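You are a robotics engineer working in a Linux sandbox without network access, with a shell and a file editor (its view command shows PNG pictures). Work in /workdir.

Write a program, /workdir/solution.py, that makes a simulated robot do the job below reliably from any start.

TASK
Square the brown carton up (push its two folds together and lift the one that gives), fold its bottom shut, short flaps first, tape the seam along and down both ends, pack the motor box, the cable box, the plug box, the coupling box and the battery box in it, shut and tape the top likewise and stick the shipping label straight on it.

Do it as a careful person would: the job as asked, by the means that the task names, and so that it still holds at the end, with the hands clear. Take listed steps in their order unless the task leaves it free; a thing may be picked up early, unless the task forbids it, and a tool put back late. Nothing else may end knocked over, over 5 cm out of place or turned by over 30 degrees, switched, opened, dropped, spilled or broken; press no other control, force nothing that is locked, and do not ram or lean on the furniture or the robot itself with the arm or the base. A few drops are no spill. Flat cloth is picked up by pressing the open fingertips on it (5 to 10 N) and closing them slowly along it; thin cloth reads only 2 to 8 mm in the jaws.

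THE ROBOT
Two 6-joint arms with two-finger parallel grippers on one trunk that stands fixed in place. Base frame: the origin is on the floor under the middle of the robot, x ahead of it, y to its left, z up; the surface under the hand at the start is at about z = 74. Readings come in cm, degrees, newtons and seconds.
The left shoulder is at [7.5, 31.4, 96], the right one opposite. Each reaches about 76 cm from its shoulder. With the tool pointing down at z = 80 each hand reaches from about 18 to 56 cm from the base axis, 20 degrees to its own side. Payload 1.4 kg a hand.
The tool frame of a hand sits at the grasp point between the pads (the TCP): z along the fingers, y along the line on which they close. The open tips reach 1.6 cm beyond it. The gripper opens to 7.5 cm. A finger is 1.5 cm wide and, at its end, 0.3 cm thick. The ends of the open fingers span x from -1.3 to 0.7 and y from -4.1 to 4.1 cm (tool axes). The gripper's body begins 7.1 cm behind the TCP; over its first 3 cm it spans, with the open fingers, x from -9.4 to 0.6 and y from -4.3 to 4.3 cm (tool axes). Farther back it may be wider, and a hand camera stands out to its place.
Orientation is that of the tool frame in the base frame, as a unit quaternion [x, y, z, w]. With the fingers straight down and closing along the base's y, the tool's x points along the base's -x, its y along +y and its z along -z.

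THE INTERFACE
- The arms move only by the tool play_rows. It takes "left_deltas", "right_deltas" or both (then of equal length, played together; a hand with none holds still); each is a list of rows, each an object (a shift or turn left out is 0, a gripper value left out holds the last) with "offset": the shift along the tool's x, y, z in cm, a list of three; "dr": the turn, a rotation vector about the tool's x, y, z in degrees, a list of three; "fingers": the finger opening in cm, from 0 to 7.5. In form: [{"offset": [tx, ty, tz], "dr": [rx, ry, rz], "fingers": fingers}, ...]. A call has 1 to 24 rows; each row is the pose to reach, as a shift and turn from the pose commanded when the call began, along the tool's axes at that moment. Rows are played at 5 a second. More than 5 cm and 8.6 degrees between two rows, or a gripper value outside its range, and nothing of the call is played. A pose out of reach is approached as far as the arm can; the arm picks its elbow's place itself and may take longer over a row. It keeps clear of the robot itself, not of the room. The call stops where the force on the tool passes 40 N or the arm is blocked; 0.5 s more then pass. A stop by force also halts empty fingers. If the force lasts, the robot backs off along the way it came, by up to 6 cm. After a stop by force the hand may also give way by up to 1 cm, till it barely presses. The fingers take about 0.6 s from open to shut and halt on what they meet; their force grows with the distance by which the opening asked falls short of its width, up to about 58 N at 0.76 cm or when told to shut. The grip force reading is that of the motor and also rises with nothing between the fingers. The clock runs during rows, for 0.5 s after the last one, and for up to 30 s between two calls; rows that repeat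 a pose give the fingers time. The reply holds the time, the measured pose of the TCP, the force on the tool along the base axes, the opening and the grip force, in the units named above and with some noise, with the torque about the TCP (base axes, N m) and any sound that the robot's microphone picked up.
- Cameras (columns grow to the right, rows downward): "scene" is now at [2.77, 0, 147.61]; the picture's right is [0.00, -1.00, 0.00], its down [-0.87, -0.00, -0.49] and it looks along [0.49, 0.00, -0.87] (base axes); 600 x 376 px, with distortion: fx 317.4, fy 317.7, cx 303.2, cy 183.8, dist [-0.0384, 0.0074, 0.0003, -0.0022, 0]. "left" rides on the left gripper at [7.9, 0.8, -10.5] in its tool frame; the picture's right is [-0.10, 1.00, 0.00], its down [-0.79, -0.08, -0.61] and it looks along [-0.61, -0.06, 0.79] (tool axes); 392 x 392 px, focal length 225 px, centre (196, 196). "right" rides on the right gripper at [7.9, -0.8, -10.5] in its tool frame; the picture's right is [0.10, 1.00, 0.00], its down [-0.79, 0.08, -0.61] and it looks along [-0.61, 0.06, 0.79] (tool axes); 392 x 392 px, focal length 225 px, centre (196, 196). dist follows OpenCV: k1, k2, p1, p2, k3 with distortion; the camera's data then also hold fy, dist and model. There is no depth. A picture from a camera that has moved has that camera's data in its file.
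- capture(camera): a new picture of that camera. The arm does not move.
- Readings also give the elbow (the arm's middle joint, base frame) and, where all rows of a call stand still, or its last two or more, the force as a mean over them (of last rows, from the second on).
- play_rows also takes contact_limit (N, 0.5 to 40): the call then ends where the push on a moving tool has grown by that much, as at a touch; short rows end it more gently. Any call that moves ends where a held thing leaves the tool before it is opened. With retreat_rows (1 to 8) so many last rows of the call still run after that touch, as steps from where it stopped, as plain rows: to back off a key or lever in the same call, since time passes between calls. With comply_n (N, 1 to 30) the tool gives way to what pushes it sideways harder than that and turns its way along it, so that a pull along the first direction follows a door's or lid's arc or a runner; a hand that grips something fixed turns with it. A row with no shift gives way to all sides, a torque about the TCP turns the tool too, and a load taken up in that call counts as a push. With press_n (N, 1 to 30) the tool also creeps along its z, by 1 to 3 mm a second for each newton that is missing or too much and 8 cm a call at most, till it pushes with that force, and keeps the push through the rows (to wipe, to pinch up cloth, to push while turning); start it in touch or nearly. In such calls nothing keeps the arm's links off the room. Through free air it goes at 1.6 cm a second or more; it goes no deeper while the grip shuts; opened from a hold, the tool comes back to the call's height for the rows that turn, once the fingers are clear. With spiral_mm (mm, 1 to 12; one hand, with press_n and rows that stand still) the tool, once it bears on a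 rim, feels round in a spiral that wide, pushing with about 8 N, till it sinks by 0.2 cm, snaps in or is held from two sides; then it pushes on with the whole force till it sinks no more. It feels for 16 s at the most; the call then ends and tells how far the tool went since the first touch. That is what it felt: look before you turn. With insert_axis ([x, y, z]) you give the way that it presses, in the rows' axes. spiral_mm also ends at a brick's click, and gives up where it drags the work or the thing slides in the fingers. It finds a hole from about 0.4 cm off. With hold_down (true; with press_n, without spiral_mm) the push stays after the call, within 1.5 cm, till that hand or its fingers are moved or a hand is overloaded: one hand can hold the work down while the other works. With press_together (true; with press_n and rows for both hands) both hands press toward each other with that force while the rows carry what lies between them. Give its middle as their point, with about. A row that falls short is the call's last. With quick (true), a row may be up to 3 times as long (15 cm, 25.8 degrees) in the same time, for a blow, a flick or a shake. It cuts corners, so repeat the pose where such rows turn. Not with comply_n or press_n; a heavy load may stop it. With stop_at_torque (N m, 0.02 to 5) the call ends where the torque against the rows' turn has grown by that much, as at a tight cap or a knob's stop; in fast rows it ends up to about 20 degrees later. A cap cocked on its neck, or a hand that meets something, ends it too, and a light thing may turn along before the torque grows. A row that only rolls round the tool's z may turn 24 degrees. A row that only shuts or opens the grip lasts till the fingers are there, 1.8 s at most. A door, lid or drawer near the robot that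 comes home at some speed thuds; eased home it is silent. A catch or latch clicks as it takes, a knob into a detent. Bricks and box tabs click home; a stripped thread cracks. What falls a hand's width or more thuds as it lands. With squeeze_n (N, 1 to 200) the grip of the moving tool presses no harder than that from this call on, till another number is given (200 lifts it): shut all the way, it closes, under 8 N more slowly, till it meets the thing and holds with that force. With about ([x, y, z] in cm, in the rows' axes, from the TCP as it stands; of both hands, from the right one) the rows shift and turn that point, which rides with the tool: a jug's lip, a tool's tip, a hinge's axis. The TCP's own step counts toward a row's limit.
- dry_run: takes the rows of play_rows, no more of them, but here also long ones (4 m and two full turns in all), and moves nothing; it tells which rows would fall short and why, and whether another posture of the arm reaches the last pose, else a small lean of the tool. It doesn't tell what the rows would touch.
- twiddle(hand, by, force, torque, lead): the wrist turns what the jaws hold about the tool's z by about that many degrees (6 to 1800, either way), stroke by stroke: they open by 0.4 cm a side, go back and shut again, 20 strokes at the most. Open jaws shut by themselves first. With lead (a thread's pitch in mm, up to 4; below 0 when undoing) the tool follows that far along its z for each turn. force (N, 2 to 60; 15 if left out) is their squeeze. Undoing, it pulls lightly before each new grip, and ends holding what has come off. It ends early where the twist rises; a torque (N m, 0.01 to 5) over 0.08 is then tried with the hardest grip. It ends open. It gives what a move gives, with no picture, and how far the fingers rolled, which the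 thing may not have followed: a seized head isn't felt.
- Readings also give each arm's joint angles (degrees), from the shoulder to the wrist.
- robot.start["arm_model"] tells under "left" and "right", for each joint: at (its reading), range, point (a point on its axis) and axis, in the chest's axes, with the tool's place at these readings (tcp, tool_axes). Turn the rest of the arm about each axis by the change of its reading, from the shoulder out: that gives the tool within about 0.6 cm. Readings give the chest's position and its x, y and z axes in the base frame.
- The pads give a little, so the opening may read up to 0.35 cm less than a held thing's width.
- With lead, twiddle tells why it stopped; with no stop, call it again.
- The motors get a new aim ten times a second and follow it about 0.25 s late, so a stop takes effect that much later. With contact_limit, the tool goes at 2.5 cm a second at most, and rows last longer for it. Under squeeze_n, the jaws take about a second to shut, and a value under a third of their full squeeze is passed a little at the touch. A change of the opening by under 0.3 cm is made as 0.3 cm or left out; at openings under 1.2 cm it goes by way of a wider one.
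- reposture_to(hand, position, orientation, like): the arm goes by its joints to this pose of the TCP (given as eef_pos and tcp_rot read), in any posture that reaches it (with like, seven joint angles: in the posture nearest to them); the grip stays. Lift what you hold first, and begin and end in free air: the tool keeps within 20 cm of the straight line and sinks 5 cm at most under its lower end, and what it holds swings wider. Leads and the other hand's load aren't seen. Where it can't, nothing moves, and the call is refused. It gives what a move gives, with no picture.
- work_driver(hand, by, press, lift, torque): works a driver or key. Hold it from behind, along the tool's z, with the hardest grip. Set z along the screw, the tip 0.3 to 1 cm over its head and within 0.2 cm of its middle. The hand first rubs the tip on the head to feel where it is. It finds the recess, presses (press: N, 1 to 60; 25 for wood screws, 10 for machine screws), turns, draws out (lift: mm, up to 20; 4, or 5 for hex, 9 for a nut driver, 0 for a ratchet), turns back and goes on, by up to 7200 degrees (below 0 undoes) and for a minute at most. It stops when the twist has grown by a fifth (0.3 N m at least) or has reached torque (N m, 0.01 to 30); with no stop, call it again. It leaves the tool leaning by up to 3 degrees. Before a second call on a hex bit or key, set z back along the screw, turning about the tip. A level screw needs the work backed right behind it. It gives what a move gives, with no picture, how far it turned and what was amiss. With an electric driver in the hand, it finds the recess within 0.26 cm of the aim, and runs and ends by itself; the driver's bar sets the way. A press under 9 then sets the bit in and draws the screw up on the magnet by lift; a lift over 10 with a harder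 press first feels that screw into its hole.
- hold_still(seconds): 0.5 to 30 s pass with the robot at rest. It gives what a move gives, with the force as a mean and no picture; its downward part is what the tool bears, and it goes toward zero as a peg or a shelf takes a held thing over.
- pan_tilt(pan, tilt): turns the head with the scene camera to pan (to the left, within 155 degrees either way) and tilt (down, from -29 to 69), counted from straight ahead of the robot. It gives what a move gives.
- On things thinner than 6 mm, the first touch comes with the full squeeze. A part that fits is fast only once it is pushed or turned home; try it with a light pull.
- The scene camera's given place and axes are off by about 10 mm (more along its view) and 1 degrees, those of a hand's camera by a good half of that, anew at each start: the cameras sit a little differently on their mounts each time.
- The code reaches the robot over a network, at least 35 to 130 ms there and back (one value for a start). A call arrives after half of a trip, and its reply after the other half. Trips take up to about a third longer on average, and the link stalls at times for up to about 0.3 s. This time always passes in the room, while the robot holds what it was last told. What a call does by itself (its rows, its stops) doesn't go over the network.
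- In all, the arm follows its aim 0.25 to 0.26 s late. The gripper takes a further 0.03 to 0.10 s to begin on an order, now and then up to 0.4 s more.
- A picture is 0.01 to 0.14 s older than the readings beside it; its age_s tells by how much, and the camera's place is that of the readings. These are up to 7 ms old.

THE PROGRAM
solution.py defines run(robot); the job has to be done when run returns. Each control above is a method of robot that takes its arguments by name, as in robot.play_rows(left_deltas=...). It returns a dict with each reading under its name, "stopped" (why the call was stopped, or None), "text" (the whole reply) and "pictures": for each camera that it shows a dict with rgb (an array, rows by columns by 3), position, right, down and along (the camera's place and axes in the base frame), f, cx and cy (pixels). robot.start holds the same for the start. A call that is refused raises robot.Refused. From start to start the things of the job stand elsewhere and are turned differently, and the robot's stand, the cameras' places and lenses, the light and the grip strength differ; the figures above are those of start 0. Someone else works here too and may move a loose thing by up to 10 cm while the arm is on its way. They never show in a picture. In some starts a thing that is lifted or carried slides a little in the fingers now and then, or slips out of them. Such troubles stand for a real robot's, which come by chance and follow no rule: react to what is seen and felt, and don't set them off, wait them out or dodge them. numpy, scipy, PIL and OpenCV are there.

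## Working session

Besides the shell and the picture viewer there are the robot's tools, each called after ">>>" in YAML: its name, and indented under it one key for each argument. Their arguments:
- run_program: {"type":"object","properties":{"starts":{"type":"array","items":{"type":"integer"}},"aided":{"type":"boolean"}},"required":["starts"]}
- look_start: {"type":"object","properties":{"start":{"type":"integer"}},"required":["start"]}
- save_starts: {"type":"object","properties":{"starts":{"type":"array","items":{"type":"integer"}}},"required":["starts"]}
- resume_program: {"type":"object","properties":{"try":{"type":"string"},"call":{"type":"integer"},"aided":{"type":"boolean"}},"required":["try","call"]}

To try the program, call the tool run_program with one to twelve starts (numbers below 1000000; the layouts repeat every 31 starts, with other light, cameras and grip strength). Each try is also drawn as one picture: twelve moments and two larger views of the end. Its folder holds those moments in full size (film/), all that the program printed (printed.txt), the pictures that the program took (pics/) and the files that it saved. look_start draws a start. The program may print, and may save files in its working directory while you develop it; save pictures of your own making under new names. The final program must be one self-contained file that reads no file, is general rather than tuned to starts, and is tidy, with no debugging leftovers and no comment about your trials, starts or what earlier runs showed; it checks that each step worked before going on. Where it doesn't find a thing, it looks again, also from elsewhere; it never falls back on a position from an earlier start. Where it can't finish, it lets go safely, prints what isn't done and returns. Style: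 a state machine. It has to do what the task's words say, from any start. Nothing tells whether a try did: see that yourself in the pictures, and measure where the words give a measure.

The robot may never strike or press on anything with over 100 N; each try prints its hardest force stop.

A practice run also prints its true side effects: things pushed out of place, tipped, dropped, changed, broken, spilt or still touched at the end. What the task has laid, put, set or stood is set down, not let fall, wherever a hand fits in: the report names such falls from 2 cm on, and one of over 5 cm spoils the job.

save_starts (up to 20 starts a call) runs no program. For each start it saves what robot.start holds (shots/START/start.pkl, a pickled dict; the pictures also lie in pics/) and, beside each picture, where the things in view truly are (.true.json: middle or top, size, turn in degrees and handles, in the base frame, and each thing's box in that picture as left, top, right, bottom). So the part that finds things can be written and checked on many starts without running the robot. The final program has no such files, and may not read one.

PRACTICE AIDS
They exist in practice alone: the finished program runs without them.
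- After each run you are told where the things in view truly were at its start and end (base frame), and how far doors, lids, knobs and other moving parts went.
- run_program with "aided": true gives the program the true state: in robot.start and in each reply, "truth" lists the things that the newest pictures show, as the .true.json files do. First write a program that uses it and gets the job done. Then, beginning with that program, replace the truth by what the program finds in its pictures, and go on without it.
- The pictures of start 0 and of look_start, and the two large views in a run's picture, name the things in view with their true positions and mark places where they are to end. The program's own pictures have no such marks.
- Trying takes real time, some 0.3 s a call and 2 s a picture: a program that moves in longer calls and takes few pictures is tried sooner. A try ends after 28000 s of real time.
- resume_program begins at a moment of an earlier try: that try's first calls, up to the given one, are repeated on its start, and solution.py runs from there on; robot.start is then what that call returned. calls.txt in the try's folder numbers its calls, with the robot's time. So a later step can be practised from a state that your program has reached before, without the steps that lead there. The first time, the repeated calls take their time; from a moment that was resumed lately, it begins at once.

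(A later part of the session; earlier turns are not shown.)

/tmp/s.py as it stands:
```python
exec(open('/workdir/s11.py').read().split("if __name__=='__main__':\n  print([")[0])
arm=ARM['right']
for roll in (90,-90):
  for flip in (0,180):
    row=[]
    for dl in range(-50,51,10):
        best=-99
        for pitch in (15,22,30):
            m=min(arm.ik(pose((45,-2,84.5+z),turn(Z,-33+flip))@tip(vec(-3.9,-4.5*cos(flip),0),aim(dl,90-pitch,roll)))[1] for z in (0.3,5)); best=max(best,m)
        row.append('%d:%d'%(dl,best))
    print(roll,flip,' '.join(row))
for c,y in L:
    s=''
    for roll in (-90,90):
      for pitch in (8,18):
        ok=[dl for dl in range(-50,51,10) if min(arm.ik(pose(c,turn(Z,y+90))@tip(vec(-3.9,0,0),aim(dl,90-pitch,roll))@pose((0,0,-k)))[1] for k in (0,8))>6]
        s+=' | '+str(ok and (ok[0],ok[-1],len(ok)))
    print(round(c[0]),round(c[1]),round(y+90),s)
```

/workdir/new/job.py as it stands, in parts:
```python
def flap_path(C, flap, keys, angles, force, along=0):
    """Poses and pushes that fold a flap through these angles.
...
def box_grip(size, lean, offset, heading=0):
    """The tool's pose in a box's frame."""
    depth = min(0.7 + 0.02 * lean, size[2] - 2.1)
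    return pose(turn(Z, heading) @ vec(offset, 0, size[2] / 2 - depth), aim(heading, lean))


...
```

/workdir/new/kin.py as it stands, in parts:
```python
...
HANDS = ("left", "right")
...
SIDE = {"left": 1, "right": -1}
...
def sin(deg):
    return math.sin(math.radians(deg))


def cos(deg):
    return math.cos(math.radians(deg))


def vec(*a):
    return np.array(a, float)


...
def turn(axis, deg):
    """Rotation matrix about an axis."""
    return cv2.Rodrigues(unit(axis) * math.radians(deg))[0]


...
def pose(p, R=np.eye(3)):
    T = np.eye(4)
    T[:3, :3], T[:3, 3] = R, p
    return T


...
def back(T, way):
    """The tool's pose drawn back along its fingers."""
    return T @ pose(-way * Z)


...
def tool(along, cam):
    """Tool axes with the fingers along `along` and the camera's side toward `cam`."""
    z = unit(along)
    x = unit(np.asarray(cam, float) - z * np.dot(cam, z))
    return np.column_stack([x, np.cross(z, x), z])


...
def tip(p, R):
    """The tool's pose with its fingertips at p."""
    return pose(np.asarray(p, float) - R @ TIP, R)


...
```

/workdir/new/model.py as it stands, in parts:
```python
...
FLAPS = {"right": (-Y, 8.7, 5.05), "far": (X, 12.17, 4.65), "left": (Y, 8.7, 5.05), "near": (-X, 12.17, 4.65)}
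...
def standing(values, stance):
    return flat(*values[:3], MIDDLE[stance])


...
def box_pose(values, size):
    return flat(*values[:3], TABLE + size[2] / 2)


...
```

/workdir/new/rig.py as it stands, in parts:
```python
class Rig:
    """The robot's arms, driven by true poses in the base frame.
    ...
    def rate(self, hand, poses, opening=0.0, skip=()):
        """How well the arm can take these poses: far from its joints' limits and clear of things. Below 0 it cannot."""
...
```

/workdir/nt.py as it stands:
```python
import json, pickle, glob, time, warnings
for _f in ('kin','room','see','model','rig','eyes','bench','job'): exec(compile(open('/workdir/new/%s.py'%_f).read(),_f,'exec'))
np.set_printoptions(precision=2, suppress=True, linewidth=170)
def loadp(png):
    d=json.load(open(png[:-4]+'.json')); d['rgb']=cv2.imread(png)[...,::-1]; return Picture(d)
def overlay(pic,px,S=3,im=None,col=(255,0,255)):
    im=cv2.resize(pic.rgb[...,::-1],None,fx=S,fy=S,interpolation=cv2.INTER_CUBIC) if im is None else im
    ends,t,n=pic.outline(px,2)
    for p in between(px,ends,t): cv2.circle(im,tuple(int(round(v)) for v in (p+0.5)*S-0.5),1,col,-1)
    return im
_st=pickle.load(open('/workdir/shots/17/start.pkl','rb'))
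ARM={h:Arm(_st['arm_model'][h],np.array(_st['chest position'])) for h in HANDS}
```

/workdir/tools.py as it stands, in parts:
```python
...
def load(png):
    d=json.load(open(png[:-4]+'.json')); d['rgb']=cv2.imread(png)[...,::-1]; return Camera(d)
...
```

View /workdir/view/a.png

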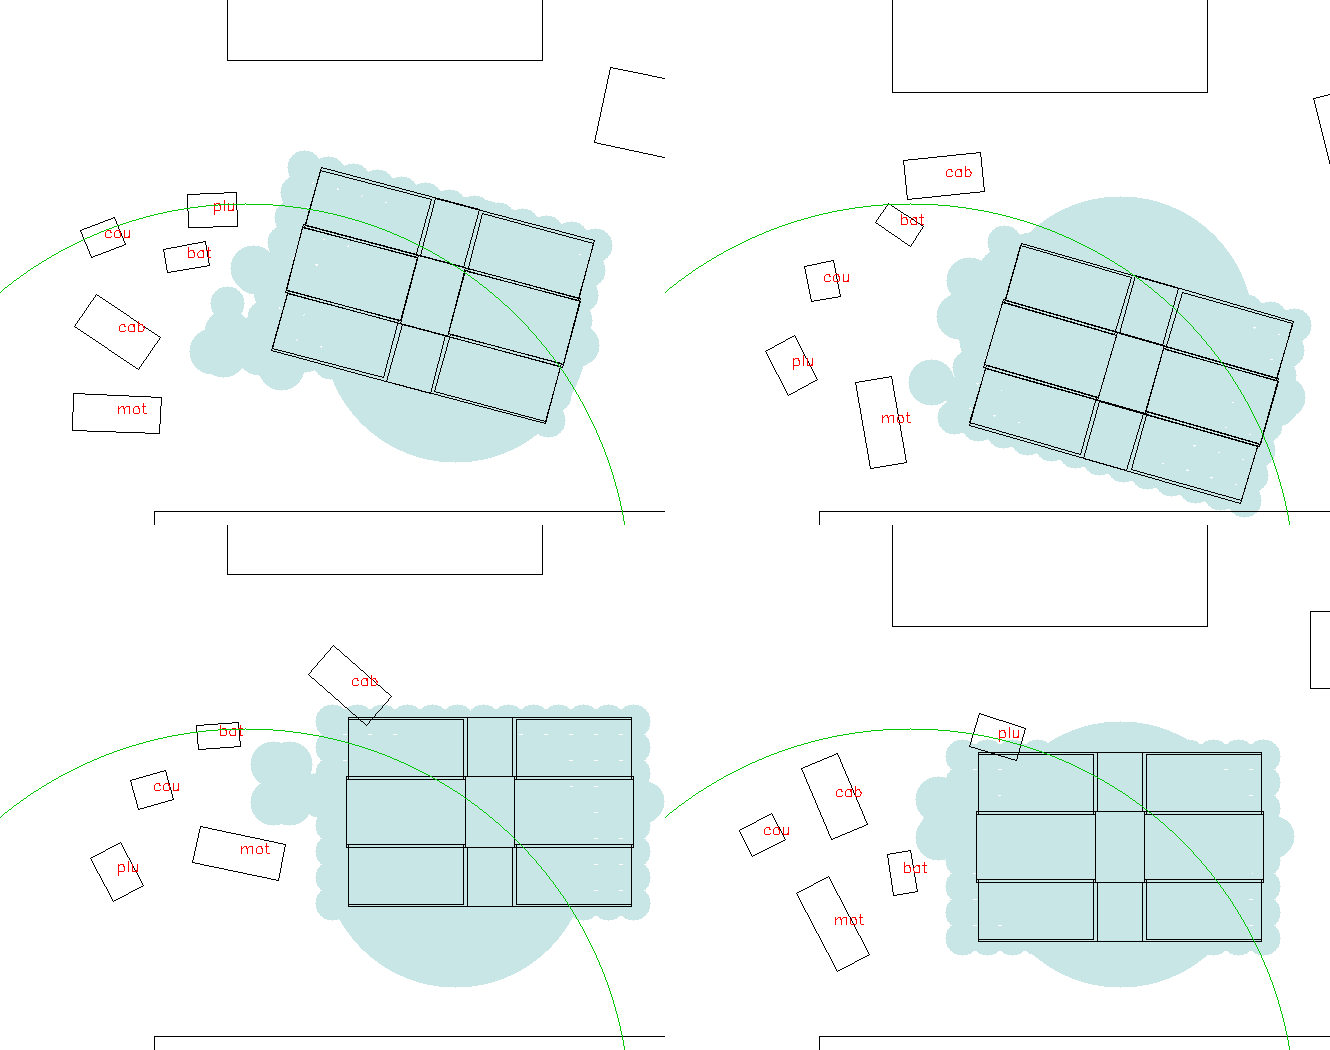

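```bash
cd /workdir && cat > s28.py <<'EOF'
from nt import *
st=pickle.load(open('shots/17/start.pkl','rb'))
class R: start=st
rig=Rig(R)
def P(h,p,heading,ang,half,clear=0):
    a=turn(Z,heading)@X; return tip(p+SIDE[h]*a*(half+clear),turn(a,ang)@tool(np.cross(a,Z)*cos(38)-SIDE[h]*a*sin(38),-Z))
A=range(-20,150,10)
print(' '*34,*['%4d'%a for a in A])
for z in (89.5,):
  for half,hd in ((12.3,130),(8.9,20),(8.9,30),(8.9,40)):
    for h in HANDS: print('%5.1f %4.1f %4d %-6s'%(z,half,hd,h),' '*11,*['%4d'%max(-99,rig.rate(h,[P(h,vec(43,0,z+c),hd,a,half,c) for c in (0,3)])) for a in A])
for yaw in (-90,-70,-60,-50,-40,-33):
  C=standing((43,0,yaw),'bottom up'); r=[]
  for h,flap,hd in (('left','near',0),('right','far',180)):
    for dh in ((0,) if h=='left' else (0,-15,-30,-45)):
      T=flap_path(C,flap,[(0,5.5,hd+dh,58,0),(90,5.5,hd+dh,35,0),(150,5.5,hd,15,0)],np.linspace(-3,154,12),3)[0]; r.append(round(rig.rate(h,[pose(3*C[:3,:3]@FLAPS[flap][0])@T[0]]+T)))
  print(yaw,r)
for phi in (0,20,40,60,75,90):
  for r in np.arange(75,40,-1.):
    B=box_pose((6+r,30,phi),(7,4.8,3.2))
    ok=[l for l in (0,15,30,40,48) if rig.rate('left',[B@box_grip((7,4.8,3.2),l,0),back(B@box_grip((7,4.8,3.2),l,0),7)],7.5)>5]
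    if ok: print(phi,r,ok,np.linalg.norm(vec(r,0,0)-13.4*turn(Z,phi)@X).round(1)); break
EOF
python3 s28.py
```

```text
                                    -20  -10    0   10   20   30   40   50   60   70   80   90  100  110  120  130  140
 89.5 12.3  130 left                -99  -99  -99   -1   -6   -5   21   29   32   32   32   32   32   32   32   32   32
 89.5 12.3  130 right               -99  -99   22   25   30   32   32   26  -99  -99  -99  -99  -99  -99  -99  -99  -99
 89.5  8.9   20 left                -99  -99  -99  -99  -99  -99  -99  -99  -99  -99  -99  -99  -99  -99  -99  -99  -99
 89.5  8.9   20 right               -99  -99  -99  -99  -99  -99  -99   13   16   17   18   17   16   14  -99  -99  -99
 89.5  8.9   30 left                -99  -99  -99   17  -99  -99  -99  -99  -99  -99  -99  -99  -99  -99  -99  -99  -99
 89.5  8.9   30 right               -99  -99  -99    5    0   20   29   32   32   32   32   32   31   29   26   21   15
 89.5  8.9   40 left                -99  -99   17   20   27   32   27  -99  -99  -99  -99  -99  -99  -99  -99  -99  -99
 89.5  8.9   40 right               -99  -99  -99   16   20   20   29   32   32   32   32   32   32   32   32   32   32
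-90 [32, 32, 32, 32, 32]
-70 [32, -137, 16, 30, 30]
-60 [32, -206, -131, 22, 22]
-50 [32, -290, -218, -132, 13]
-40 [32, -371, -304, -221, -126]
-33 [32, -426, -362, -283, -188]
0 68.0 [48] 54.6
20 67.0 [48] 54.6
40 64.0 [48] 54.4
60 60.0 [48] 54.5
75 54.0 [30, 40, 48] 52.2
90 52.0 [0, 15] 53.7
```

```bash
cd /workdir; ls; wc -l new/*.py; cat build.sh
```

```text
__pycache__
an1.py
build.sh
dry.py
exp
lastpics.py
layouts.pkl
layouts.py
mk.sh
mock.py
montage.py
new
nt.py
pics
plot.py
runs
s10.py
s11.py
s12.py
s13.py
s14.py
s15.py
s16.py
s17.py
s18.py
s19.py
s2.py
s20.py
s21.py
s22.py
s23.py
s24.py
s25.py
s26.py
s27.py
s28.py
s3.py
s4.py
s5.py
s6.py
s7.py
s8.py
s9.py
search1.py
shots
solution.py
src
start0
tools.py
view
  149 new/bench.py
  182 new/eyes.py
  569 new/job.py
  195 new/kin.py
   73 new/model.py
  232 new/rig.py
  113 new/room.py
  164 new/see.py
 1677 total
#!/bin/bash
# ./build.sh [dev [STOP_STATE]]
cd /workdir; cat new/{kin,room,see,model,rig,eyes,bench,job}.py > solution.py
if [ "$1" = dev ]; then echo "STOP = '$2'" >> solution.py; cat new/dev.py >> solution.py; fi
python3 -m py_compile solution.py && wc -l solution.py
```

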